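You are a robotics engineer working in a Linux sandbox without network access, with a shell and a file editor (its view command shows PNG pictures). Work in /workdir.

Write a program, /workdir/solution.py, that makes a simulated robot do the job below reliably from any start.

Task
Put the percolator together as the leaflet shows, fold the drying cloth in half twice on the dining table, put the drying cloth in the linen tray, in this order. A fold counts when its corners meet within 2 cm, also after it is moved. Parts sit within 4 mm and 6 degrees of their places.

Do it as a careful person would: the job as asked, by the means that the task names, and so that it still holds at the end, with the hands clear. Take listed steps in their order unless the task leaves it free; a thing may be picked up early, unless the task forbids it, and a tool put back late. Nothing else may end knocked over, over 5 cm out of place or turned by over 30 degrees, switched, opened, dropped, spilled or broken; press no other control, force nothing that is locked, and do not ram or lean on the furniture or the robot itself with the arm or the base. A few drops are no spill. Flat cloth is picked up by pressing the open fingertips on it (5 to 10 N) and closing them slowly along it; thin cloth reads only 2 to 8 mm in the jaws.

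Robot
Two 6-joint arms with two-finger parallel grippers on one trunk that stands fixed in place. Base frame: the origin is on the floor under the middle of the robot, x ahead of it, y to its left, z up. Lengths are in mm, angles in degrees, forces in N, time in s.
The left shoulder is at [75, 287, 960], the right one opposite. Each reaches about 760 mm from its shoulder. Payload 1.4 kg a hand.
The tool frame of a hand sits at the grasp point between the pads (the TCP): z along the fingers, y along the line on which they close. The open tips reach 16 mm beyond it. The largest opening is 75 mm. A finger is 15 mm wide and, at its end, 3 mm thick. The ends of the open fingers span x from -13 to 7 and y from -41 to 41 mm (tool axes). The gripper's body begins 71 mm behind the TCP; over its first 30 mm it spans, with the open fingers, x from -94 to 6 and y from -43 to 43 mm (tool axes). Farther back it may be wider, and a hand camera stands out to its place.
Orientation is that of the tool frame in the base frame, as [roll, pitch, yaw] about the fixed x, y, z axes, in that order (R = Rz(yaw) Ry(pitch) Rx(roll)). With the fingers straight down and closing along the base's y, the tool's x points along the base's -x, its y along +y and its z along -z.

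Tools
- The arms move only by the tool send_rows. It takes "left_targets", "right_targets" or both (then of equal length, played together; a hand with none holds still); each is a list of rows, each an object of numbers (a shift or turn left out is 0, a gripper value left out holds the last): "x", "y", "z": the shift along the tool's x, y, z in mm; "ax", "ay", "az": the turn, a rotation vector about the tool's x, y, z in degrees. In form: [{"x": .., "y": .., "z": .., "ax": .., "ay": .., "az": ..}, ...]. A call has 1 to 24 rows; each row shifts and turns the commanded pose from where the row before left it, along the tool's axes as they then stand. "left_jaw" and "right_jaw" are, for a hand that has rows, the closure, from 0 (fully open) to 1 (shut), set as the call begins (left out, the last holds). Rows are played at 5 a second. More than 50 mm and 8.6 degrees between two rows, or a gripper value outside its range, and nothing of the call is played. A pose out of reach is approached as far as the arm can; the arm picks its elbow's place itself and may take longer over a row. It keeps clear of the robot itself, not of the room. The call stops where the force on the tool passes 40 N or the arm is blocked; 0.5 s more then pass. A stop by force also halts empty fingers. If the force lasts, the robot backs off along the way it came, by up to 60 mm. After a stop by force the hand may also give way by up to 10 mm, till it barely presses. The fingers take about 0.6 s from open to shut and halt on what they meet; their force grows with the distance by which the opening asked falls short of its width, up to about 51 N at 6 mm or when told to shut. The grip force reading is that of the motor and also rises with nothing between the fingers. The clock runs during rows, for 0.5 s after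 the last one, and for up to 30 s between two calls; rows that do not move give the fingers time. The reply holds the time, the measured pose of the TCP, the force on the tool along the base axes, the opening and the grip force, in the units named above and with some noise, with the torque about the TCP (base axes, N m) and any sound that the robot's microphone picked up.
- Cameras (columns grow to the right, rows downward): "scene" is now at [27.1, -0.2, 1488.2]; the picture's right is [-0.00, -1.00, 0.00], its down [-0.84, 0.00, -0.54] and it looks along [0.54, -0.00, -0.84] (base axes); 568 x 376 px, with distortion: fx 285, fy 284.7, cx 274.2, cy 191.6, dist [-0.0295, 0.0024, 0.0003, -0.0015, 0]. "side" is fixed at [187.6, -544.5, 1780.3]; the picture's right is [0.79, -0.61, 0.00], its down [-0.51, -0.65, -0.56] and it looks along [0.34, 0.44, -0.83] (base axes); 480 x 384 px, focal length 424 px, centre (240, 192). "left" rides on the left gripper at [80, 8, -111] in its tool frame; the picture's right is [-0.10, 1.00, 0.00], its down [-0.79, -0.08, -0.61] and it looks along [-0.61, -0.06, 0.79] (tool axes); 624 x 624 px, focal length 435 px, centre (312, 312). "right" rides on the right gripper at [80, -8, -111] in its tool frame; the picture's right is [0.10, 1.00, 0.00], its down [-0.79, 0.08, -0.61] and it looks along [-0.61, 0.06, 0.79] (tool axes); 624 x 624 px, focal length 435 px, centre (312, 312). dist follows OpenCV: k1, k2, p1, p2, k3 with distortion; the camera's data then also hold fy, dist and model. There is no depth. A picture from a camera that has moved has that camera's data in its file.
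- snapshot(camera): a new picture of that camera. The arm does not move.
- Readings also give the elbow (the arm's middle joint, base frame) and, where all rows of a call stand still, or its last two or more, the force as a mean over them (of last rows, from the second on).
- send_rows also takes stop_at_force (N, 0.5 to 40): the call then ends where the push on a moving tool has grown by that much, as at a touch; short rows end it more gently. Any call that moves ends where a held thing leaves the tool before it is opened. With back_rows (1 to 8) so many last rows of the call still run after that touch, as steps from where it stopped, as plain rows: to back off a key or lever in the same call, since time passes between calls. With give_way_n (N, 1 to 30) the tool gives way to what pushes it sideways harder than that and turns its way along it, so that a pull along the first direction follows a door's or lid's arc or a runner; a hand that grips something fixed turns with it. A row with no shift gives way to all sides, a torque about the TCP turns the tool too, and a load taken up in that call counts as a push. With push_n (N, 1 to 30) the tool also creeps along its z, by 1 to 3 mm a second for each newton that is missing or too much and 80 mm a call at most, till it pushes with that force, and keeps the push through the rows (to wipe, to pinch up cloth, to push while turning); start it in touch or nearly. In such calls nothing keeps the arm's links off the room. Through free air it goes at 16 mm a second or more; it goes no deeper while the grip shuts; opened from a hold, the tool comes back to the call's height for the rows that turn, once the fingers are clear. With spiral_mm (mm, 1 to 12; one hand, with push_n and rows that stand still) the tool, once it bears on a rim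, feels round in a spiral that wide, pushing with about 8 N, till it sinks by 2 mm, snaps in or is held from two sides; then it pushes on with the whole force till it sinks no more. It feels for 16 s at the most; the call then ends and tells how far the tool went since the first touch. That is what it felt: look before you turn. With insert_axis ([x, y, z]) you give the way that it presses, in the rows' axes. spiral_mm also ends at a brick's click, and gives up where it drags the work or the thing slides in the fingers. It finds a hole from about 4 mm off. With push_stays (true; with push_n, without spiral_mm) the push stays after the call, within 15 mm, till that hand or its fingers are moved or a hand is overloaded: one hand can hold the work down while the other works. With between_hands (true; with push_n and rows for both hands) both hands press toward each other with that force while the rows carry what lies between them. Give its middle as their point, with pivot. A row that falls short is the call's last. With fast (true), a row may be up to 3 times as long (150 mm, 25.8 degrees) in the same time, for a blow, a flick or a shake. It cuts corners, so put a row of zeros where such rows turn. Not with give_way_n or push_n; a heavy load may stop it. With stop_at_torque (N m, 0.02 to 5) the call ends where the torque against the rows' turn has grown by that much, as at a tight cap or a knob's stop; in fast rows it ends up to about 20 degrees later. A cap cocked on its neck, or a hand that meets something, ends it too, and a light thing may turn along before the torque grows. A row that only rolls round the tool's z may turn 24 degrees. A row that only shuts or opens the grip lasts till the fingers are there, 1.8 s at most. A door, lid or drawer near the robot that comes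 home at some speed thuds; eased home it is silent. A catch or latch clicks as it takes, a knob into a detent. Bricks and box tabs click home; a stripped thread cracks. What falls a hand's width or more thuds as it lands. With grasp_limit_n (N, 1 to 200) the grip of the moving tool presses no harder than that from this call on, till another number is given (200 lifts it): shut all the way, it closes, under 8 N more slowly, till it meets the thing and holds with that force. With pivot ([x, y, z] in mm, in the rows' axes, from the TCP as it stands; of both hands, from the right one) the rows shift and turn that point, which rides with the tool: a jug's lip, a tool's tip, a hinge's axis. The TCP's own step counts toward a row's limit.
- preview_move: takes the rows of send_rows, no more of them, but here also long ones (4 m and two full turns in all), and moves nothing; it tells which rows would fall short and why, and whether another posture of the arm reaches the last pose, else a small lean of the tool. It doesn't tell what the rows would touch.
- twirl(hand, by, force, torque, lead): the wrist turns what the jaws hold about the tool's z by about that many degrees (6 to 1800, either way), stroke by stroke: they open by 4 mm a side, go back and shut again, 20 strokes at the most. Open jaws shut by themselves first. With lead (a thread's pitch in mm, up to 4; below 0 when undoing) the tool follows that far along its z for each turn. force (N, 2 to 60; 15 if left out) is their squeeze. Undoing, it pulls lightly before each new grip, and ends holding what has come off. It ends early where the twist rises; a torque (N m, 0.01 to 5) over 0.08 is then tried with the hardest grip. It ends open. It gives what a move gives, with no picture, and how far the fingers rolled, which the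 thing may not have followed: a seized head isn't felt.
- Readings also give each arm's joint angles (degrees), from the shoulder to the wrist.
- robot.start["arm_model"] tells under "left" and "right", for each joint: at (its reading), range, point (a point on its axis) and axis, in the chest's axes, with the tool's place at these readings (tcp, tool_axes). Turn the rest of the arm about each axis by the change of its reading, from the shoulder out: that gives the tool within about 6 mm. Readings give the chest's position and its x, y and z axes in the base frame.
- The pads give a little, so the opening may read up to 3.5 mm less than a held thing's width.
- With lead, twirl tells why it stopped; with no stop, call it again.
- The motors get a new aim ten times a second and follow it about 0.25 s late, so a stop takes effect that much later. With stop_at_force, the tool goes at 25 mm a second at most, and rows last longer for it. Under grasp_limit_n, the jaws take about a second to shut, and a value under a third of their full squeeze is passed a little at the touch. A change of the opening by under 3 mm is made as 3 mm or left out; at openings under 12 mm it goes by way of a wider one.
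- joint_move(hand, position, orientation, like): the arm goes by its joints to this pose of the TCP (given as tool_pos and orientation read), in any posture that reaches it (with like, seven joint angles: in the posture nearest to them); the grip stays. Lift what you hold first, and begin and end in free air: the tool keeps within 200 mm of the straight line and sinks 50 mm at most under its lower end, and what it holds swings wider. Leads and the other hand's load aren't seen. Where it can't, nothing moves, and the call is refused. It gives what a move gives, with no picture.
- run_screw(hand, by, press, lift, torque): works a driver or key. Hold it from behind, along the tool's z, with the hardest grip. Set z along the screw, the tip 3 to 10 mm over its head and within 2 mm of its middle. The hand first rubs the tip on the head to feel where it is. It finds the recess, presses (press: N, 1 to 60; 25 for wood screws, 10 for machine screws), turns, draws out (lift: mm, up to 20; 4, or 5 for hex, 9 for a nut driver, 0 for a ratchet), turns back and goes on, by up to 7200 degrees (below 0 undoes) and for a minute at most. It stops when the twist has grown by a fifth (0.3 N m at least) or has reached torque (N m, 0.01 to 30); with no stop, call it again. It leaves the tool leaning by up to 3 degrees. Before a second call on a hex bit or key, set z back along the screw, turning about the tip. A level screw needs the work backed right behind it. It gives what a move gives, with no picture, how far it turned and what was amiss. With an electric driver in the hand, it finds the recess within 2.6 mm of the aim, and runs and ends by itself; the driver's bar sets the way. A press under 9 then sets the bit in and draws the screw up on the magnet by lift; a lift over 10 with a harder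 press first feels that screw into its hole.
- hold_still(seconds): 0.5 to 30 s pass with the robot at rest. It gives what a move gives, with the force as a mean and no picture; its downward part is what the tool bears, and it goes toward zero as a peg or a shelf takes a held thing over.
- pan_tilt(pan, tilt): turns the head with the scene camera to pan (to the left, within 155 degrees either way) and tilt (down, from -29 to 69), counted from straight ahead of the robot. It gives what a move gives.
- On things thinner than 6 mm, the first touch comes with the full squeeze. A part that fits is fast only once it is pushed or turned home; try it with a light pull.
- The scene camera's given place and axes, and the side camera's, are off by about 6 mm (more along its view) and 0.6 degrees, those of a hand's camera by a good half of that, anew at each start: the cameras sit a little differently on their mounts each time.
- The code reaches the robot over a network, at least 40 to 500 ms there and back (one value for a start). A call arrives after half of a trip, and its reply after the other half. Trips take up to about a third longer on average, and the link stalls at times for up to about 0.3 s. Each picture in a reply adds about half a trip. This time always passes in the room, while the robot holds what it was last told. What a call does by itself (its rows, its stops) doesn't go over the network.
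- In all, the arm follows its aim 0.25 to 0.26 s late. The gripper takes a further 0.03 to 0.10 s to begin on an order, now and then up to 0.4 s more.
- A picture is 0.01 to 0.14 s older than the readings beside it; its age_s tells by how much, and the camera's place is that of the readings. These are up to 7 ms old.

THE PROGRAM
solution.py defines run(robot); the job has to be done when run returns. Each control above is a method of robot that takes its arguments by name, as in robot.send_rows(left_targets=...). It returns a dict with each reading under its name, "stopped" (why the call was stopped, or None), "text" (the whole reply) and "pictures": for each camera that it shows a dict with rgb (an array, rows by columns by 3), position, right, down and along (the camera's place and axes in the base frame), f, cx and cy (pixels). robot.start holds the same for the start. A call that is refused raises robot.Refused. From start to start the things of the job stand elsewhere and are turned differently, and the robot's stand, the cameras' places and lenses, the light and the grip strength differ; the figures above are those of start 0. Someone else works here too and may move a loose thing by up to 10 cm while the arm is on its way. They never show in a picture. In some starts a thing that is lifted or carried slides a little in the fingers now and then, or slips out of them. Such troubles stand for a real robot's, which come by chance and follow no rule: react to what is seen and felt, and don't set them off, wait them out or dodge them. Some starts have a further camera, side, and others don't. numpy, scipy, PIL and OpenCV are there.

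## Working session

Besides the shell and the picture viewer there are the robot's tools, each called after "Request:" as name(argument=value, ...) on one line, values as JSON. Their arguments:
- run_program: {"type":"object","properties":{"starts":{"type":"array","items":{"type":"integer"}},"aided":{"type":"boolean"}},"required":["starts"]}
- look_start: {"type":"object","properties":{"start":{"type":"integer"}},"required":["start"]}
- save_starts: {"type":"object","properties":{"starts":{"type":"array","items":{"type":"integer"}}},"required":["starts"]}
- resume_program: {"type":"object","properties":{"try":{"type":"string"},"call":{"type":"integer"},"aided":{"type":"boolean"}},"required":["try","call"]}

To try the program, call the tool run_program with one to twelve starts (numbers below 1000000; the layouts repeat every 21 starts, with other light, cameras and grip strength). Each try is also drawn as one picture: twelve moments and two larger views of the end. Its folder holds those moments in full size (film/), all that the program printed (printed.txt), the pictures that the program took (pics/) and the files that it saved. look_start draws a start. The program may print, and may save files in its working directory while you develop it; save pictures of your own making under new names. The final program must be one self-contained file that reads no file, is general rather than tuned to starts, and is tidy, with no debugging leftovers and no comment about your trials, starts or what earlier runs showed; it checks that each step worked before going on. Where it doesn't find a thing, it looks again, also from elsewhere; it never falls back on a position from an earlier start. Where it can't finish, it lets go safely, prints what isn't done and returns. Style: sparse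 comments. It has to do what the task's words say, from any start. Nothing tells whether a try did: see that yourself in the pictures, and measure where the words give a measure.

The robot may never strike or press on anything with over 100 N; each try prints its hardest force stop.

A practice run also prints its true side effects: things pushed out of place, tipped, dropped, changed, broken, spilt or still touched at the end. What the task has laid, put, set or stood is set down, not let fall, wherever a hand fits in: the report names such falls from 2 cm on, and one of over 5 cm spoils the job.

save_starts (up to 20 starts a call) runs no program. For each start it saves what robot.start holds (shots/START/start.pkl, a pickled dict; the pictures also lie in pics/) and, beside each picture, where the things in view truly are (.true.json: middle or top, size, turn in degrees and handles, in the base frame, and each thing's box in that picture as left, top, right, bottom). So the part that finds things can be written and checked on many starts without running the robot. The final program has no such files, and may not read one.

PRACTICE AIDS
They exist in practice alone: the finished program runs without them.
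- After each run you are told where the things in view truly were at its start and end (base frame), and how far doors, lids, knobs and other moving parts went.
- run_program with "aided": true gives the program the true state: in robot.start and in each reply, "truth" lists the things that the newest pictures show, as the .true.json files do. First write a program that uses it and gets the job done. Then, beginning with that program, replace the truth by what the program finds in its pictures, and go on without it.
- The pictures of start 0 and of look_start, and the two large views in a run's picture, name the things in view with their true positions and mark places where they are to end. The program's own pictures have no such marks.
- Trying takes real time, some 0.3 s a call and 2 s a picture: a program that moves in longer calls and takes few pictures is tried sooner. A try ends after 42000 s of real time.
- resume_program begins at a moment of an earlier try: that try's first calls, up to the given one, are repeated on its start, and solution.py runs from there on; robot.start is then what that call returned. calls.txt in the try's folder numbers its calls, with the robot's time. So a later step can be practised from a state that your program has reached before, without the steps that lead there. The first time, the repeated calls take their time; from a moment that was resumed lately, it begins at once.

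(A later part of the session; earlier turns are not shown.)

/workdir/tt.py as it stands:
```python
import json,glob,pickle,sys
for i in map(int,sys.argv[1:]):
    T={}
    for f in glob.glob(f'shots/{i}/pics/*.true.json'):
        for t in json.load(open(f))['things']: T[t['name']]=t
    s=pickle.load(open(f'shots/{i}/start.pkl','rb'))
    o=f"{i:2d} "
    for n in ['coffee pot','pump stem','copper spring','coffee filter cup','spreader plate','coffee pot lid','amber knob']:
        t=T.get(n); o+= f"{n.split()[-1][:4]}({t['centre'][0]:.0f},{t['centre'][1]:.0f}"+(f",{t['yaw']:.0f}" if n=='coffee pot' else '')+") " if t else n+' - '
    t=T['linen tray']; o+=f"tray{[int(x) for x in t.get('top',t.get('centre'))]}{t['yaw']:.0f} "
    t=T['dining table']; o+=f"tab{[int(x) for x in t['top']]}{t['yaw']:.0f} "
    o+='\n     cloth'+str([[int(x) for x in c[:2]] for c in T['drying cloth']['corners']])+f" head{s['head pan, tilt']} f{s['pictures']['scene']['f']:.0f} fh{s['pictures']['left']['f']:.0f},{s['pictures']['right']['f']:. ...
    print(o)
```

```bash
cd /workdir; cat dev/src/e_find.py dev/src/f_assemble.py
```

```text
BY_SIZE = ("pot", "lid", "cup", "plate", "stem", "knob", "spring")
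SPOTS = grid(np.arange(190, 860, 4), np.arange(-660, 240, 4), [TABLE]).reshape(-1, 3)


class Finder(Driver):
    """Finds the things on the table, and finds them again when they have been moved."""

    def __init__(self, robot):
        super().__init__(robot)
        self.scene, self.pot_votes, self.first_places = None, np.zeros(36), []

    def survey(self):
        for arm in self.arms.values():
            self.park(arm)
            self.calibrate(arm)
        self.overview()
        for name in BY_SIZE:
            if not self.parts[name].sure:
                self.locate(self.parts[name])
        self.first_places = [part.at() for part in self.parts.values()]
        track(self.scene, self.loose(), self.covers(self.scene))
        self.find_furniture(self.scene)

    def overview(self):
        self.park(self.right)
        self.scene = self.view("scene")
        self.find_furniture(self.scene)
        for part in self.loose():
            if not part.sure:
                self.search(self.scene, part)
        self.vote_on_pot(self.scene)
        SHOW(self, self.scene, self.loose(), {})  #D

    def loose(self):
        return [self.parts[name] for name in BY_SIZE if not self.parts[name].carrier]

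    def stack(self):
        return [self.parts[name] for name in BY_SIZE if self.parts[name].seated or name == "pot"]

    def find_furniture(self, view):
        tints, tray = view.tints(), self.room.tray
        foot, yaw, score = self.sweep(view, -np.clip(tints[..., 2], -1.2, 0.3), Leaflet.marks(), (480, 820), (-300, 400), 20, 0.1)
        LOG("leaflet", foot, yaw, score)  #D
        if score > 0.7:
            self.room.leaflet = Leaflet(foot, yaw)
        warmth = np.clip(-tints[..., 0] - tints[..., 1], -0.05, 0.5)
        place, yaw, score = self.sweep(view, warmth, tray.marks(), (280, 740), (100, 760), 90, 0.05)
        LOG("tray", place, yaw, score)  #D
        if score > 0.45:
            tray.put(place, yaw, 8)
            match = track(view, [tray], [])
            LOG("tray fit", match, self.belief["tray"], TRUE("tray"))  #D

    @staticmethod
    def sweep(view, tone, marks, xs, ys, turn, floor):
        """The place and yaw at which the marks fit best, coarsely and then finely."""
        xs, ys, yaws = np.arange(*xs, 12), np.arange(*ys, 12), np.arange(-turn, turn + 1, 10)
        for blur in (2.0, 1.5):
            tries, smooth = grid(xs, ys, [TABLE]).reshape(-1, 3), cv2.GaussianBlur(tone, (0, 0), blur)
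            scores = np.array([view.match(smooth, marks, tries, yaw, floor) for yaw in yaws])
            k, i = np.unravel_index(scores.argmax(), scores.shape)
            place, yaw = tries[i], yaws[k]
            xs, ys, yaws = place[0] + np.arange(-15, 16, 3), place[1] + np.arange(-15, 16, 3), yaw + np.arange(-8, 9, 2)
        return place, yaw, scores.max()

    @staticmethod
    def colour_fit(view, part, places):
        tone = view.likeness(part.name) - view.likeness("table")
        return view.match(tone, part.shape.marks(), places, heading(places - view.pose()[0]), 0.8)

    def follow(self, view, parts):
        """Fit these parts to a picture. Once the lid hides the pot, it speaks for it."""
        lid = self.parts["lid"]
        covered = lid.seated and lid.carrier in parts
        matches = track(view, [lid] * covered + [part for part in parts if not (covered and part is lid)], self.covers(view))
        if covered and (matches["lid"] or 0) > (matches["pot"] or 0):
            matches["pot"] = matches["lid"]
        return matches

    def search(self, view, part):
        """Look for a part anywhere in a picture: its colour proposes places, its edges decide."""
        eye, pixels = view.pose()[0], view.project(SPOTS + part.shape.height / 4 * UP)
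        glow = cv2.dilate(view.likeness(part.name) * view.free(), None, iterations=4)
        coloured = view.shows(pixels) & (sample(glow, pixels.reshape(2, -1, 2)).ravel() > 0.4)
        places, behind = SPOTS[coloured], view.cast(pixels[coloured])
        others = [cover for cover in self.covers(view) if cover not in (self.stack() if part.name == "pot" else [part])]
        for other in others:
            free = ~other.hides(behind, eye)
            if other in self.room.standing():
                free &= norm((places - other.at())[:, :2]) > other.shape.radius + part.shape.radius - 8
            places, behind = places[free], behind[free]
        if not len(places):
            return False
        scores, before, known, best = self.colour_fit(view, part, places), self.belief.save(), part.known, (0, None)
        for _ in range(4):
            place, score = places[scores.argmax()], scores.max()
            if score < (0.5 if view.arm else 0.3):
                break
            scores[norm(places - place) < part.shape.radius + 12] = 0
            part.put(place, 40)
            middle = part.at(part.shape.height / 2)
            sight = view.motion(middle[None])[0] @ (part.twist() - view.twist())
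            self.belief.update(self.belief.save(), sight * norm(middle - eye) / view.f / (2 + part.shape.height / 40), np.zeros(2))
            match = self.follow(view, [part])[part.name] or 0
            LOG("    candidate", part.name, place[:2], score, match)  #D
            if match > 0.62 and match + score > best[0]:
                best = match + score, self.belief.save()
            self.belief.restore(before)
        part.known = known or bool(best[0])
        if best[0]:
            self.belief.restore(best[1])
            self.belief.loosen([part.name], [1, 1, 0, 0, 0])
            part.sure = bool(view.arm)
            LOG("found", part.name, view.name, part.at())  #D
            if part.name == "pot":
                self.pot_votes *= 0
        return bool(best[0])

    def vote_on_pot(self, view):
        """Which way spout and handle stand out, from all pictures so far."""
        pot, eye = self.parts["pot"], view.pose()[0]
        if pot.known:
            wings = polyline([(66, 0, 45), (76, 0, 62), (76, 0, 92)], 6)
            points = np.vstack([wings, wings * [-1, 1, 1]]) @ rot(np.outer(np.arange(36) * 5 * DEG, UP)).swapaxes(-1, -2) + pot.at()
            pixels = view.project(points)
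            counted = view.shows(pixels) & (sample(view.free(), pixels) > 0.9)
            for part in self.room.standing():
                counted[counted] = ~part.hides(view.cast(pixels[counted]), eye)
            tone = cv2.dilate(np.maximum(view.likeness("pot"), view.tints()[..., 2] < -1.2), None)
            self.pot_votes += ((sample(tone, pixels) - 0.4) * counted).sum(1)
            self.room.pot_yaw = 5.0 * self.pot_votes.argmax()

    def scan(self, view, wanted=None):
        """Fit all loose parts to a hand's picture, and search it for those that are not where they were."""
        parts = [part for part in self.loose() if part.sure]
        for part in parts:
            self.belief.loosen([part.name], [0.4, 0.4, 0, 0, 0])
        matches = self.follow(view, parts)
        for part in self.loose():
            match = matches.get(part.name)
            if match is not None and match < MATCH and self.in_plain_sight(view, part):
                LOG("DOUBT", part.name, match)  #D
                part.sure = False
            if (not part.sure or part is wanted and (match or 0) < MATCH) and self.search(view, part):
                matches[part.name] = 1.0
        for part in self.loose():
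            if part.known and not part.sure and part.name not in matches:
                before, match = self.belief.save(), self.follow(view, [part])[part.name] or 0
                part.sure = match > 0.75 and self.colour_fit(view, part, part.at()[None])[0] > 0.2
                if part.sure:
                    matches[part.name] = match
                else:
                    self.belief.restore(before)
        SHOW(self, view, self.loose(), matches)  #D
        if (matches.get("pot") or 0) > MATCH:
            self.vote_on_pot(view)
        return matches

    def in_plain_sight(self, view, part):
        points = part.shape.marks()[0][:48] + part.at()
        seen = view.shows(view.project(points))
        for cover in self.covers(view):
            if cover is not part:
                seen[seen] = ~cover.hides(points[seen], view.pose()[0])
        return seen.mean() > 0.7

    def lookout(self, arm, target, swing=0.0, height=185.0):
        """A picture from where this hand's camera has a clear view of the target."""
        swings, pitches = grid(np.arange(-60, 61, 15), np.arange(-14, 56, 8)).reshape(-1, 2).T
        R = facing(heading(target - arm.base) + swings, pitches)
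        p = target + height * R[..., 2] / R[:, 2:, 2]
        q, miss = arm.solve(p, R)
        cost = (np.abs(swings - swing) + np.abs(pitches - 10) + 1000 * (miss > 1)
                + 10 * np.maximum(35 - self.room.clearance(arm, q), 0))
        rim = target + 12 * level(np.arange(0, 360, 90)) + 4 * UP
        for part in self.room.standing():
            if norm((part.at() - target)[:2]) > 25:
                cost += [150 * part.hides(rim, eye).mean() for eye in p + R @ arm.mount[0]]
        self.travel(arm, p[cost.argmin()], R[cost.argmin()])
        return self.view(arm.side)

    def locate(self, part):
        """Make sure of where a part stands, looking from more and more places."""
        part.sure = False
        for attempt in range(3):
            for swing in (0, 45, -45):
                if part.known and not part.sure:
                    self.scan(self.lookout(self.right, part.at() * [1, 1, 0] + TABLE * UP, swing), part)
            if part.sure:
                return
            part.known, pot = part.name == "pot" and part.known, self.parts["pot"]
            if attempt == 1:
                middle = pot.at() if pot.known else self.right.base * [0, 1, 0] + [450, 0, TABLE]
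                for yaw, swing in ((0, 45), (-40, -45), (40, 45), (-100, 0), (180, 0), (110, 0)):
                    self.scan(self.lookout(self.right, middle + 150 * level(yaw), swing), part)
                    if part.sure:
                        return
            elif attempt == 0:
                self.overview()
        raise Trouble(f"the {part.name} was not found")


# Per part: the height of the fingertips on it and its width there; the heights of its foot over the table where it
# meets what takes it and where it is seated; what takes it, and its play there.
Step = namedtuple("Step", "grip width entry seat taker play")
STEPS = {
    "stem": Step(106.0, 9.6, 115.0, 4.0, "pot", 1.7),
    "spring": Step(6.0, 17.2, 135.0, 55.0, "stem", 0.7),
    "cup": Step(27.0, 58.0, 135.0, 75.0, "stem", 0.35),
    "plate": Step(5.5, 22.0, 135.0, 115.0, "stem", 0.35),
    "lid": Step(35.0, 29.0, 115.0, 108.0, "pot", 1.2),
    "knob": Step(10.5, 29.7, 153.6, 145.4, "lid", 0.5),
}
PITCHES = np.arange(0.0, 61.0, 5.0)
SWINGS = np.arange(-100.0, 101.0, 10.0)


def grip_place(name, foot, R):
    return foot + (STEPS[name].grip + 0.35 * jaw_gap(name) * np.abs(R[..., 2:, 1])) * UP - 15 * R[..., 2]


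def jaw_gap(name):
    return min(STEPS[name].width + 20, 75)


def held_pitch(part):
    return np.abs(PITCHES - np.arccos(-part.frame[2, 2]) / DEG).argmin()


class Assembler(Finder):
    """Stacks the parts in the pot with the right hand."""

    def stances(self, name, foot, lifts, width, wanted, skip, lean=0.0):
        """For every pitch: the cost and the tool axes of the best stance to hold a part on a plumb line over foot."""
        arm, yaws = self.right, heading(foot - self.right.base) + SWINGS
        R = rot(level(yaws) * lean * DEG) @ facing(yaws, PITCHES[:, None])
        q, miss = arm.solve(grip_place(name, foot + np.reshape(lifts, (-1, 1, 1, 1)) * UP, R), R)
        gap = self.room.clearance(arm, q, width, skip, load=False, table=20).min(0)
        cramped = np.maximum(6 - np.minimum(q - arm.limits[0], arm.limits[1] - q).min((0, -1)) / DEG, 0)
        cost = (40 * np.square(np.maximum(1 - gap / wanted, 0)) + 100 * (gap < 2) + 200 * (miss.max(0) > 0.5)
                + 1.5 * cramped + 0.05 * np.abs(SWINGS) + 0.4 * abs(lean))
        self.gaps = gap[np.arange(len(PITCHES)), cost.argmin(1)]  #D
        return cost.min(1), R[np.arange(len(PITCHES)), cost.argmin(1)]

    def pick_stances(self, part, foot, leans=(0,)):
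        skip = self.stack() + [part] if foot[2] > TABLE + 20 else [part]
        costs, axes = (np.array(column) for column in zip(*(
            self.stances(part.name, foot, (0, 15, 40), jaw_gap(part.name), 14, skip, lean) for lean in leans)))
        return costs.min(0), axes[costs.argmin(0), np.arange(len(PITCHES))]

    def fit_stances(self, part):
        _, width, entry, seat, _, _ = STEPS[part.name]
        lifts = (seat + 12 * (part.name == "spring"), entry, max(entry, 135) + 22)
        return self.stances(part.name, self.parts["pot"].at(), lifts, width + 5, 6, [part] + [p for p in self.stack() if p.seated])

    def plan(self, part):
        """Tool axes for taking the part and for putting it, and the spot for a change of grip where one is needed."""
        pick_cost, pick_R = self.pick_stances(part, part.at(), (0, -12, 12, -24, 24) if part.name == "spring" else (0,))
        fit_cost, fit_R = self.fit_stances(part)
        fit_cost = fit_cost + 0.25 * np.abs(PITCHES - 10)
        k = (pick_cost + fit_cost).argmin()
        best = pick_cost[k] + fit_cost[k] - 20, pick_R[k], fit_R[k], None
        LOG("plan", PITCHES[k], pick_cost[k], fit_cost[k])  #D
        if pick_cost[k] + fit_cost[k] > (pick_cost + 0.1 * PITCHES).min() + fit_cost.min() + 20:
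            for spot in self.free_spots(part):
                spot_cost, spot_R = self.pick_stances(part, spot)
                costs = pick_cost + spot_cost + 0.1 * PITCHES + (spot_cost + fit_cost).min()
                k = costs.argmin()
                if costs[k] < best[0]:
                    best = costs[k], pick_R[k], spot_R[k], spot
                    LOG("plan staged", PITCHES[k], pick_cost[k], spot_cost[k], costs[k], spot)  #D
        if best[0] > 190:
            raise Trouble(f"the {part.name} is out of reach")
        return best[1:]

    def free_spots(self, part, count=8):
        """Bare spots of the table, between the places where things have stood."""
        spots = np.array([a + t * (b - a) for a, b in itertools.permutations(self.first_places, 2) for t in (0, 0.2, 0.4)])
        cloth = np.vstack([self.scene.cloth()[::5], [0, 0, 0]])
        room = np.minimum(self.room.distance(spots + 15 * UP, [part]), norm(spots[:, None] - cloth).min(1) + 30)
        merit = np.minimum(room - part.shape.radius, 70) - 0.3 * np.abs(norm((spots - self.right.base)[:, :2]) - 430).clip(70)
        merit[room < part.shape.radius + 25] = -np.inf
        for _ in range(count):
            if merit.max() > -np.inf:
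                spot = spots[merit.argmax()]
                merit[norm(spots - spot) < 35] = -np.inf
                yield spot

    def sight(self, part):
        """Look at a part that is about to be taken, which must still be where it was."""
        before = part.at()
        self.belief.loosen([part.name], [1.5, 1.5, 0, 0, 0])
        if (self.scan(self.view("right"), part).get(part.name) or 0) < MATCH:
            part.sure = False
        if not part.sure or norm(part.at() - before) > 15:
            raise Trouble(f"the {part.name} is not where it was")

    def pick(self, part, R):
        arm, name = self.right, part.name
        self.jaws(arm, jaw_gap(name))
        self.travel(arm, grip_place(name, part.at() + 42 * UP, R), R)
        for lift in (16, 0):
            self.sight(part)
            self.glide(arm, grip_place(name, part.at() + lift * UP, R), R, 12)
        self.sight(part)
        self.settle(arm, grip_place(name, part.at(), R), R)
        LOG("miss", (arm.pose()[0] - grip_place(name, part.at(), R)) @ rot(UP * heading(R[:, 1]) * DEG - UP * np.pi / 2))  #D
        self.jaws(arm, 0, rest=8, grasp_limit_n=25)
        LOG("width", arm.width, self.reply["right_grip_force"])  #D
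        if not -4.5 < arm.width - STEPS[name].width < 2:
            part.sure = False
            raise Trouble(f"the jaws missed the {name}")
        part.attach(arm)
        arm.load = part
        self.nudge(arm, 30 * UP, step=12)
        self.check(part, first=True)

    def check(self, part, first=False):
        """Measure how the part sits in the hand; tells whether the pot is where it was."""
        arm, belief = self.right, self.belief
        if arm.width < STEPS[part.name].width - 6:
            raise Trouble(f"the {part.name} slipped out")
        view, saved = self.view("right"), belief.save()
        tilts = np.array([0.7, 1] if part.name in ("spring", "knob") else [1.5, 3]) * DEG
        for slid, spread in enumerate(([1 if first else 0.5, 0.7, 0.8, *tilts], [1.5, 1, 5, *(3 * tilts)])):
            belief.reset(part.name, part.hold, spread)
            match, hold = track(view, [part], self.covers(view))[part.name], belief[part.name].copy()
            belief.restore(saved)
            belief.reset(part.name, hold, np.zeros(5))
            if match is None or match > 0.6:
                break
        if (first or slid) and (match or 0) > MATCH:
            if slid: LOG("SLID", part.hold, hold)  #D
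            part.hold = hold
        matches = self.follow_stack(view)
        SHOW(self, view, self.stack() + [part], dict(matches, **{part.name: match}))  #D
        LOG("   off", *self.offset(part), "tilt", part.pose()[1][:2, 2] / DEG, "F", arm.force[2], "hand", hold[:3], hold[3:] / DEG)  #D
        return (matches["pot"] or 0) > MATCH

    def follow_stack(self, view):
        """Fit the pot and the parts in it, which may have shifted within their play."""
        for spread in (0.3, 4.0):
            self.belief.loosen(["pot"], [spread, spread, 0, 0, 0])
            for part in (part for part in self.stack() if part.seated):
                step, shift = STEPS[part.name], 0.7 * self.belief[part.name][:2]
                part.put(np.r_[shift, step.seat - (STEPS[step.taker].seat if step.taker in STEPS else 0)], step.play, part.carrier)
            matches = self.follow(view, self.stack())
            if matches["pot"] is None or matches["pot"] > MATCH:
                break
        return matches

    def goal(self, part, height):
        """Where on the axis of what takes this part its foot would be at this height over the table."""
        p, R = self.parts[STEPS[part.name].taker].pose()
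        return p + R[:, 2] * (TABLE + height - p[2])

    def offset(self, part):
        foot = part.at()
        return (foot - self.goal(part, foot[2] - TABLE))[:2], foot[2] - TABLE

    def steer(self, part, place, hop=True, **options):
        """Bring the held part's foot to a place, upright. A hop leaves the joints' friction alike each time."""
        (foot, R), (tool, tool_R) = part.pose(), self.right.pose()
        turn = np.cross(R[:, 2], UP)
        turn *= hop and norm(turn) > 0.8 * DEG
        via = [7 * UP + 3 * tool_R[:, 1], 3 * UP, 1 * UP] if hop else []
        return self.nudge(self.right, place + rot(turn) @ (tool - foot) - tool, turn, 12, via, rest=2, **options)

    def insert(self, part, bias):
        """Line the part up just over its seat's mouth and lower it; tells whether it went in."""
        entry, arm = STEPS[part.name].entry, self.right
        for k in range(6):
            self.steer(part, self.goal(part, entry + 2.5 + 3 * (k == 0)) + bias)
            self.check(part)
            offset, height = self.offset(part)
            if norm(offset - bias[:2]) < (0.4 if part.name == "knob" else 0.7) and height < entry + 6:
                break
        self.nudge(arm, (entry - 7 - height) * UP, step=2.5, rest=2)
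        self.check(part)
        return self.offset(part)[1] < entry - 3.5

    def lower(self, part, seat):
        """Lower the held part till it bears; gives the height that it has reached."""
        height, stalls = self.offset(part)[1], 0
        while height > seat + 0.3 and stalls < 2:
            target = max(seat - 2.5, height - 25)
            centred = part.name in ("stem", "cup", "lid") and seat > 0 and height < 118 and not stalls
            place = self.parts["pot"].at() if centred else part.at()
            self.steer(part, np.r_[place[:2], TABLE + target], hop=False, stop_at_force=12)
            self.check(part)
            height, before = self.offset(part)[1], height
            stalls += before - height < 1 or height < seat + 1.5
        return height

    def centre(self, cup):
        """By its tube, the cup draws the stem to the middle of the pot."""
        self.lower(cup, STEPS["cup"].seat + 11)
        for _ in range(4):
            shift = (self.parts["pot"].at() - cup.at()) * [1, 1, 0]
            if norm(shift) > 1.2:
                self.nudge(self.right, shift, rest=2)
                self.check(cup)

    def let_go(self, part, rise):
        self.jaws(self.right, min(STEPS[part.name].width + 7, 75), rest=5)
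        self.right.load = None
        part.put(part.at() * [1, 1, 0] + TABLE * UP, 1.5)
        self.nudge(self.right, rise * UP, step=15)

    def set_down(self, part, spot, R):
        arm = self.right
        self.travel(arm, grip_place(part.name, spot + 25 * UP, R), R)
        self.check(part)
        self.steer(part, spot + 12 * UP)
        self.lower(part, 0.0)
        self.let_go(part, 42)

    def fit(self, part, R):
        arm, entry, seat = self.right, STEPS[part.name].entry, STEPS[part.name].seat
        for attempt in range(3):
            self.travel(arm, grip_place(part.name, self.parts["pot"].at(max(entry, 135) + 22), R), R)
            if self.check(part):
                break
            LOG("POT LOST")  #D
            self.locate(self.parts["pot"])
            cost, R = (column[held_pitch(part)] for column in self.fit_stances(part))
            if cost > 60 or attempt == 2:
                raise Trouble("the pot is not where it was")
        ahead, aside = np.cross(R[:, 1], UP), R[:, 1]
        for x, y in ((0, 0), (0, 0), (1, 0), (-1, 0), (0, 1), (0, -1), (2, 0), (-2, 0), (1, 1), (-1, -1), (1, -1), (-1, 1), (3, 0), (-3, 0)):
            LOG("try", x, y)  #D
            if self.insert(part, (0.7 if part.name == "knob" else 1.3) * (x * ahead + y * aside)):
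                if part.name == "cup":
                    self.centre(part)
                if self.lower(part, seat + 13 * (part.name == "spring")) < seat + (18 if part.name == "spring" else 3):
                    self.let_go(part, max(entry - seat + 25, 40))
                    return self.confirm(part)
            self.nudge(arm, (entry + 3 - self.offset(part)[1] + np.clip(arm.p[2] - arm.aim[0][2], 0, 20)) * UP, step=12)
            self.check(part)
        raise Trouble(f"the {part.name} does not go in")

    def confirm(self, part):
        """Look whether a part that was let go has stayed on its seat."""
        part.put(np.zeros(3), 1, self.parts[STEPS[part.name].taker])
        for swing in (None, 30, -30):
            view = self.view("right") if swing is None else self.lookout(self.right, part.at(), swing, 130)
            matches = self.follow_stack(view)
            SHOW(self, view, self.stack(), matches)  #D
            if (matches[part.name] or 0) > MATCH or not self.in_plain_sight(view, part):
                return
        part.put(part.at() * [1, 1, 0] + TABLE * UP, 20)
        part.known = part.sure = False
        raise Trouble(f"the {part.name} has not stayed in its place")

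    def mount(self, part):
        """Take a part to its seat, or to a spot where it can be taken better."""
        for thing in (self.parts["pot"], part):
            if not thing.sure:
                self.locate(thing)
        pick_R, put_R, spot = self.plan(part)
        self.pick(part, pick_R)
        if spot is None:
            self.fit(part, put_R)
        else:
            self.set_down(part, spot, put_R)

    def recover(self, part):
        """After a mishap: rise clear, and end with an empty hand."""
        arm = self.right
        if arm.load and arm.width < STEPS[part.name].width - 6:
            arm.load, part.sure = None, False
            part.put(part.at() * [1, 1, 0] + TABLE * UP, 20)
        elif not arm.load:
            self.jaws(arm, max(arm.width, jaw_gap(part.name)))
        self.nudge(arm, np.clip(TABLE + 180 - arm.pose()[0][2], 10, 110) * UP, step=15)
        if arm.load:
            self.locate(self.parts["pot"])
            k = held_pitch(part)
            choices = [(cost[k], R[k], spot) for spot in self.free_spots(part, 4) for cost, R in [self.pick_stances(part, spot)]]
            if choices:
                _, R, spot = min(choices, key=lambda choice: choice[0])
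                self.set_down(part, spot, R)

    def assemble(self):
        for part in (self.parts[name] for name in STEPS):
            for _ in range(7):
                if not part.seated:
                    KEEP(self, part.name)  #D
                    try:
                        self.mount(part)
                    except Trouble as trouble:
                        LOG("TROUBLE", trouble)  #D
                        self.recover(part)
            if not part.seated:
                raise Trouble(f"the {part.name} is not in its place")
            LOG("SEATED", part.name, part.at() - self.parts["pot"].at(), TRUE(part.name, "pot"))  #D
```

```bash
cd /workdir; cat dev/q2.py dev/q1.py dev/lib.py dev/build.py ev.sh; python3 tt.py 0 1 2 3 4 5 6 7 8 9 10 11 12 13 14 15 16 17 18 19 20 | cut -c1-260 | head -70
```

```text
# ortho views: q2.py cols size x0 x1 y0 y1 run:call ...   (relative to L tip if x0 starts with 'r')
from lib import *
from lib import _load
import lib; lib.Aided=type('Aided',(Folder,),{})
def ortho(v,x0,x1,y0,y1,z=752,k=2):
    P=grid(np.arange(x1,x0,-1/k),np.arange(y1,y0,-1/k),[z])[:,:,0]; px=v.project(P)
    return np.uint8(sample(v.rgb,px,cv2.INTER_CUBIC)*v.shows(px,0)[...,None])[...,::-1].copy()
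def call_of(run,tag,cam,nth=0):
    d=glob.glob(f'/workdir/runs/{run}')[0]; c=[int(l.split()[1]) for l in open(d+'/log.txt') if l.startswith('CORNERS') and ' '.join(l.split()[2:]).startswith(tag)][nth]
    for k in range(c,c-4,-1):
        if _load(f'{d}/s{k:03d}.pkl')[1]==cam: return k
if __name__=='__main__':
    cols,size,x0,x1,y0,y1=map(int,sys.argv[1:7]); ims=[]; labs=[]
    for a in sys.argv[7:]:
        run,tag,cam,*n=a.split(':'); j,v=at(run,call_of(run,tag,cam,*map(int,n)))
        if x0==x1: ims.append(v.rgb[::-1,::-1,::-1] if v.arm else v.rgb[...,::-1])
        else:
            o=j.left.tip(); ims.append(ortho(v,o[0]+x0,o[0]+x1,o[1]+y0,o[1]+y1))
        labs.append(a[4:])
    mont(ims,'/workdir/pics/m.png',cols,size,labs)
# kinematic check of the cloth recipe on all layouts
from lib import *
import types
LOG=lambda *a,**k:None
import lib; lib.LOG=lambda *a,**k: print('     ',*a) if a[0] in('pinch',) else None
lib.CORNERS=lambda j,tag,*a: j.note(tag); lib.PICS=lambda j,tag,*a: j.note(tag); lib.KEEP=lambda *a:None
class Mock(Folder):
    def play(self,paths,rest=1,**o):
        n=max(map(len,paths.values()))
        for k in range(n):
            for a,p in paths.items():
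                if k<len(p):
                    q,m=a.solve(*p[k]); a.q=q; a.p,a.R=a.aim=p[k]; a.basis=a.error_basis(*a.chain(q)); self.miss=max(self.miss,m)
            for a in paths:
                c,r=self.room.balls(a,a.q); g=(self.room.distance(c)-r).min(); self.gap=min(self.gap,g); self.tab=min(self.tab,(c[r>0,2]-r[r>0]-750).min())
            (c,r),(d,s)=(self.room.balls(a,a.q) for a in(self.left,self.right)); self.arm=min(self.arm,(norm(c[r>9,None]-d[s>9])-r[r>9,None]-s[s>9]).min())
        for a in paths:
            if a.side+'_jaw' in o: a.width=75*(1-o[a.side+'_jaw'])
    def reach(self,goals,*a,**k):
        for arm,(t,R) in goals.items(): self.dev[arm.side]=max(self.dev[arm.side],norm(rotvec(arm.stance(t,R)[1]@R.T))/DEG)
        return super().reach(goals,*a,**k)
    def note(self,tag=None):
        if tag: self.rows.append((tag,self.miss,self.gap,self.tab,self.arm,self.dev['left'],self.dev['right']))
        self.miss,self.gap,self.tab,self.arm,self.dev=0,999,999,999,{'left':0,'right':0}
    def sight_cloth(self,arm): pass
    def hanging_corners(self): return self.left.tip()+[5,-52,-115]
    def lying_corners(self): return self.left.tip()*[1,1,0]+[3,-200,750],85.
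def setup(st):
    T=things(st); j=Mock(types.SimpleNamespace(start=start(st))); j.rows=[]; j.note()
    P=j.parts; P['pot'].put(np.r_[T['pot']['centre'][:2],750],1); P['lid'].put([0,0,108],1,P['pot']); P['knob'].put([0,0,37.4],1,P['lid']); j.room.pot_yaw=T['pot']['yaw']
    t=T['dining table']['top']; j.room.leaflet=Leaflet(np.array([t[0]+110,t[1],750]),0); t=T['linen tray']; j.room.tray.put(t.get('top') or t['centre'],(t['yaw']+180)%180-90,1)
    C=np.array(T['drying cloth']['own_corners'],float); j.cloth.put(C.mean(0),heading(C[2]+C[3]-C[0]-C[1])-90,1)
    for a in j.arms.values(): j.park(a)
    j.note(); return j,T
if __name__=='__main__':
  for st in map(int,sys.argv[1:]) if sys.argv[1:] else range(21):
    j,T=setup(st); print(st,j.cloth.at(0,0,0).round(),'leaf',j.room.leaflet.foot.round(),'tray',j.belief['tray'].round(),'pot',j.parts['pot'].at().round())
    try: j.fold_once(); j.fold_again()
    except Trouble as e: print('   TROUBLE',e)
    for r in j.rows:
        if r[1]>3 or r[2]<10 or r[3]<5 or r[4]<25 or r[6]>8 or r[5]>(30 if r[0]=='turn' else 8) or sys.argv[1:]: print('    ',r[0],'miss %.0f gap %.0f table %.0f arms %.0f devL %.0f devR %.0f'%r[1:])
import glob,pickle,json,sys,time
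for _f in sorted(glob.glob('/workdir/dev/src/[a-y]_*.py')): exec(compile(open(_f).read(),_f,'exec'))
sys.path.insert(0,'/workdir/dev')
from mont import mont
np.set_printoptions(suppress=True,precision=2,linewidth=170)
NAMES={'coffee pot':'pot','pump stem':'stem','copper spring':'spring','coffee filter cup':'cup','spreader plate':'plate','coffee pot lid':'lid','amber knob':'knob'}
def things(st):
    T={}
    for f in glob.glob(f'/workdir/shots/{st}/pics/*.true.json'):
        for t in json.load(open(f))['things']: T[NAMES.get(t['name'],t['name'])]=t
    return T
def start(st): return pickle.load(open(f'/workdir/shots/{st}/start.pkl','rb'))
def draw(view,bodies,covers,k=1):
    im=cv2.resize(view.rgb[...,::-1],None,fx=k,fy=k,interpolation=cv2.INTER_CUBIC)
    for b in bodies:
        o=Outline(view,b,covers if b.name!='fingers' else [])
        if len(o.points):
            for x in o.projected()[0]: cv2.circle(im,tuple(np.int32(((x+.5)*k-.5)*16)),10,(0,0,255),-1,shift=4)
    return im
def at(run,call,cls=None):
    """state just before a snapshot was processed, and its view"""
    d=glob.glob(f'/workdir/runs/{run}')[0]; st,cam,pic,T=_load(f'{d}/s{call:03d}.pkl'); cls=cls or globals().get('Job') or globals().get('Folder') or Assembler; j=cls.__new__(cls); vars(j).update(st)
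    for f in j.fingers.values(): f.__init__(f.arm)
    S=sorted(glob.glob(d+'/s[0-9]*.pkl')); P=[p for p in sorted(glob.glob(d+'/pics/*.png')) if '/000_' not in p][-len(S):]
    pic['rgb']=cv2.imread(P[S.index(f'{d}/s{call:03d}.pkl')])[...,::-1]; j.T=T
    return j,View(pic,cam,j.belief,j.arms.get(cam))
import glob,sys,re
fs=sorted(glob.glob('/workdir/dev/src/[a-y]_*.py')); final='final' in sys.argv
s=''.join(open(f).read() for f in fs)+''.join(open(f).read() for f in sys.argv[1:] if f!='final')
if final: s=''.join(l for l in s.splitlines(True) if not l.rstrip().endswith('#D'))
compile(s,'solution.py','exec'); open('/workdir/solution.py','w').write(s); print(len(s.splitlines()),'lines')
#!/bin/bash
# events of the given run dirs
for d in "$@"; do echo "== $d"; grep -E "TROUBLE|SLID|DOUBT|STOP|SHORT|RESYNC|GAVE|SEATED|staged|^try|${X:-zzzz}" runs/$d/log.txt | grep -v "^try 0 0" | cut -c1-${W:-130} | uniq -c | sed 's/^ *1 //' ; done
 0 pot(544,-252,20) stem(502,-402) spri(732,-223) cup(314,-327) plat(393,-233) lid(647,-412) knob(399,-338) tray[539, 421, 757]-98 tab[571, 30, 750]-90 
     cloth[[359, 247], [339, -155], [619, -165], [641, 237]] head[-0.2, 57.0] f285 fh435,435 [ 2.7100e+01 -2.0000e-01  1.4882e+03] []
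 1 pot(507,-254,1) stem(470,-411) spri(635,-153) cup(356,-335) plat(315,-232) lid(706,-316) knob(565,-398) tray[465, 404, 757]-74 tab[571, 30, 750]-90 
     cloth[[309, 239], [295, -163], [576, -169], [591, 233]] head[-1.5, 59.1] f277 fh435,435 [  24.6   -1.9 1485.6] []
 2 pot(456,-267,-1) stem(338,-400) spri(645,-360) cup(234,-426) plat(266,-219) lid(470,-401) knob(236,-337) tray[417, 411, 757]-99 tab[471, 30, 750]-90 
     cloth[[517, 237], [235, 239], [226, -164], [508, -166]] head[-1.1, 61.0] f288 fh435,435 [ 2.2300e+01 -1.3000e+00  1.4832e+03] ['leaflet']
 3 pot(438,-211,-1) stem(419,-343) spri(367,-132) cup(307,-347) plat(263,-163) lid(620,-271) knob(297,-271) tray[541, 474, 757]-89 tab[521, 80, 750]-90 
     cloth[[567, 287], [285, 289], [276, -114], [558, -116]] head[-1.7, 63.2] f239 fh435,435 [  19.5   -1.9 1480.7] []
 4 pot(443,-278,8) stem(507,-398) spri(290,-318) cup(314,-401) plat(288,-234) lid(664,-326) knob(641,-231) tray[436, 393, 765]-105 tab[521, 30, 750]-90 
     cloth[[595, 243], [314, 239], [315, -164], [595, -158]] head[4.2, 54.1] f274 fh435,435 [  30.2    5.7 1492. ] []
 5 pot(438,-215,-6) stem(495,-369) spri(374,-349) cup(296,-333) plat(278,-228) lid(723,-226) knob(619,-134) tray[425, 466, 757]-83 tab[521, 80, 750]-90 
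     cloth[[291, 303], [243, -97], [523, -127], [571, 273]] head[6.4, 62.3] f275 fh435,435 [  20.3    7.5 1481.7] []
 6 pot(487,-236,3) stem(512,-406) spri(496,-329) cup(375,-390) plat(342,-212) lid(645,-381) knob(322,-305) tray[556, 380, 757]-96 tab[571, 30, 750]-90 
     cloth[[617, 237], [335, 239], [326, -164], [608, -166]] head[-1.5, 55.0] f284 fh435,435 [  29.4   -2.  1490.8] []
 7 pot(507,-241,8) stem(419,-374) spri(511,-331) cup(290,-418) plat(337,-225) lid(678,-346) knob(310,-342) tray[513, 429, 757]-82 tab[521, 30, 750]-90 
     cloth[[567, 237], [285, 239], [276, -164], [558, -166]] head[2.0, 59.8] f316 fh435,435 [  23.9    2.4 1484.8] []
 8 pot(490,-292,0) stem(509,-425) spri(624,-312) cup(337,-428) plat(353,-271) lid(744,-415) knob(342,-354) tray[471, 368, 757]-84 tab[571, -20, 750]-90 
     cloth[[595, 175], [313, 179], [303, -224], [584, -227]] head[-2.8, 59.2] f273 fh435,435 [  24.5   -3.4 1485.4] []
 9 pot(454,-232,1) stem(410,-376) spri(705,-376) cup(659,-264) plat(306,-292) lid(537,-380) knob(322,-377) tray[528, 390, 757]-79 tab[521, 30, 750]-90 
     cloth[[325, 251], [290, -150], [570, -171], [605, 230]] head[-5.8, 63.3] f244 fh435,435 [  19.    -6.6 1480.5] []
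10 pot(439,-165,0) stem(533,-307) spri(610,-173) cup(391,-300) plat(302,-123) lid(706,-254) knob(279,-277) tray[520, 511, 757]-93 tab[521, 130, 750]-90 
     cloth[[564, 321], [283, 313], [288, -89], [569, -82]] head[12.4, 60.7] f314 fh435,435 [  21.2   14.8 1483.7] ['leaflet']
11 pot(409,-320,5) stem(387,-435) spri(530,-322) cup(260,-467) plat(255,-256) lid(578,-406) knob(251,-361) tray[441, 362, 765]-91 tab[471, -20, 750]-90 
     cloth[[525, 196], [245, 174], [270, -227], [551, -206]] head[-5.2, 63.6] f299 fh435,435 [  18.7   -5.9 1480.2] []
12 pot(463,-155,12) stem(478,-303) spri(589,-136) cup(268,-305) plat(301,-109) lid(708,-190) knob(299,-194) tray[474, 523, 757]-96 tab[521, 130, 750]-90 
     cloth[[547, 327], [266, 317], [275, -86], [555, -76]] head[12.8, 61.6] f272 fh435,435 [  19.9   15.  1482.6] ['leaflet']
13 pot(439,-365,0) stem(422,-497) spri(591,-331) cup(297,-524) plat(298,-348) lid(688,-450) knob(305,-447) tray[467, 276, 765]-96 tab[521, -70, 750]-90 
     cloth[[304, 122], [284, -280], [564, -290], [586, 112]] head[-10.8, 61.7] f249 fh435,435 [  20.3  -12.7 1482.5] []
14 pot(443,-269,-1) stem(530,-390) spri(561,-259) cup(286,-436) plat(286,-257) lid(667,-417) knob(390,-364) tray[466, 351, 765]-82 tab[521, -20, 750]-90 
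     cloth[[283, 206], [253, -195], [533, -213], [564, 189]] head[-1.0, 60.2] f310 fh435,435 [ 2.3300e+01 -1.2000e+00  1.4843e+03] []
15 pot(435,-353,12) stem(692,-374) spri(301,-282) cup(345,-510) plat(282,-351) lid(573,-501) knob(295,-421) tray[491, 305, 765]-108 tab[521, -70, 750]-90 
     cloth[[596, 142], [314, 140], [312, -263], [593, -261]] head[-6.5, 61.9] f273 fh435,435 [  20.7   -7.6 1482.2] []
16 pot(496,-295,9) stem(468,-444) spri(665,-277) cup(365,-463) plat(346,-265) lid(767,-355) knob(342,-349) tray[510, 322, 765]-92 tab[571, -20, 750]-90 
     cloth[[626, 186], [346, 160], [378, -241], [657, -215]] head[-4.8, 58.5] f310 fh435,435 [  25.1   -6.  1486.3] []
17 pot(499,-245,0) stem(492,-393) spri(652,-221) cup(367,-369) plat(362,-236) lid(634,-376) knob(335,-303) tray[508, 390, 757]-96 tab[571, 30, 750]-90 
     cloth[[620, 252], [339, 240], [350, -162], [631, -151]] head[-6.3, 62.5] f250 fh435,435 [  20.1   -7.2 1481.6] []
18 pot(437,-325,0) stem(499,-453) spri(386,-228) cup(295,-472) plat(260,-292) lid(645,-385) knob(284,-394) tray[509, 374, 757]-81 tab[521, -20, 750]-90 
     cloth[[320, 196], [299, -206], [580, -217], [602, 185]] head[-2.9, 61.4] f256 fh435,435 [  21.7   -3.4 1482.7] []
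19 pot(526,-344,17) stem(431,-492) spri(631,-187) cup(322,-528) plat(339,-305) lid(626,-494) knob(329,-422) tray[527, 277, 765]-95 tab[571, -70, 750]-90 
     cloth[[590, 139], [309, 127], [320, -275], [601, -264]] head[-9.0, 57.5] f265 fh435,435 [  25.6  -11.3 1487.5] []
20 pot(496,-326,2) stem(479,-459) spri(572,-228) cup(353,-439) plat(340,-262) lid(723,-344) knob(336,-357) tray[539, 365, 765]-66 tab[571, -20, 750]-90 
     cloth[[617, 187], [335, 189], [326, -214], [608, -216]] head[-2.5, 58.0] f288 fh435,435 [  25.9   -3.2 1486.9] []
```

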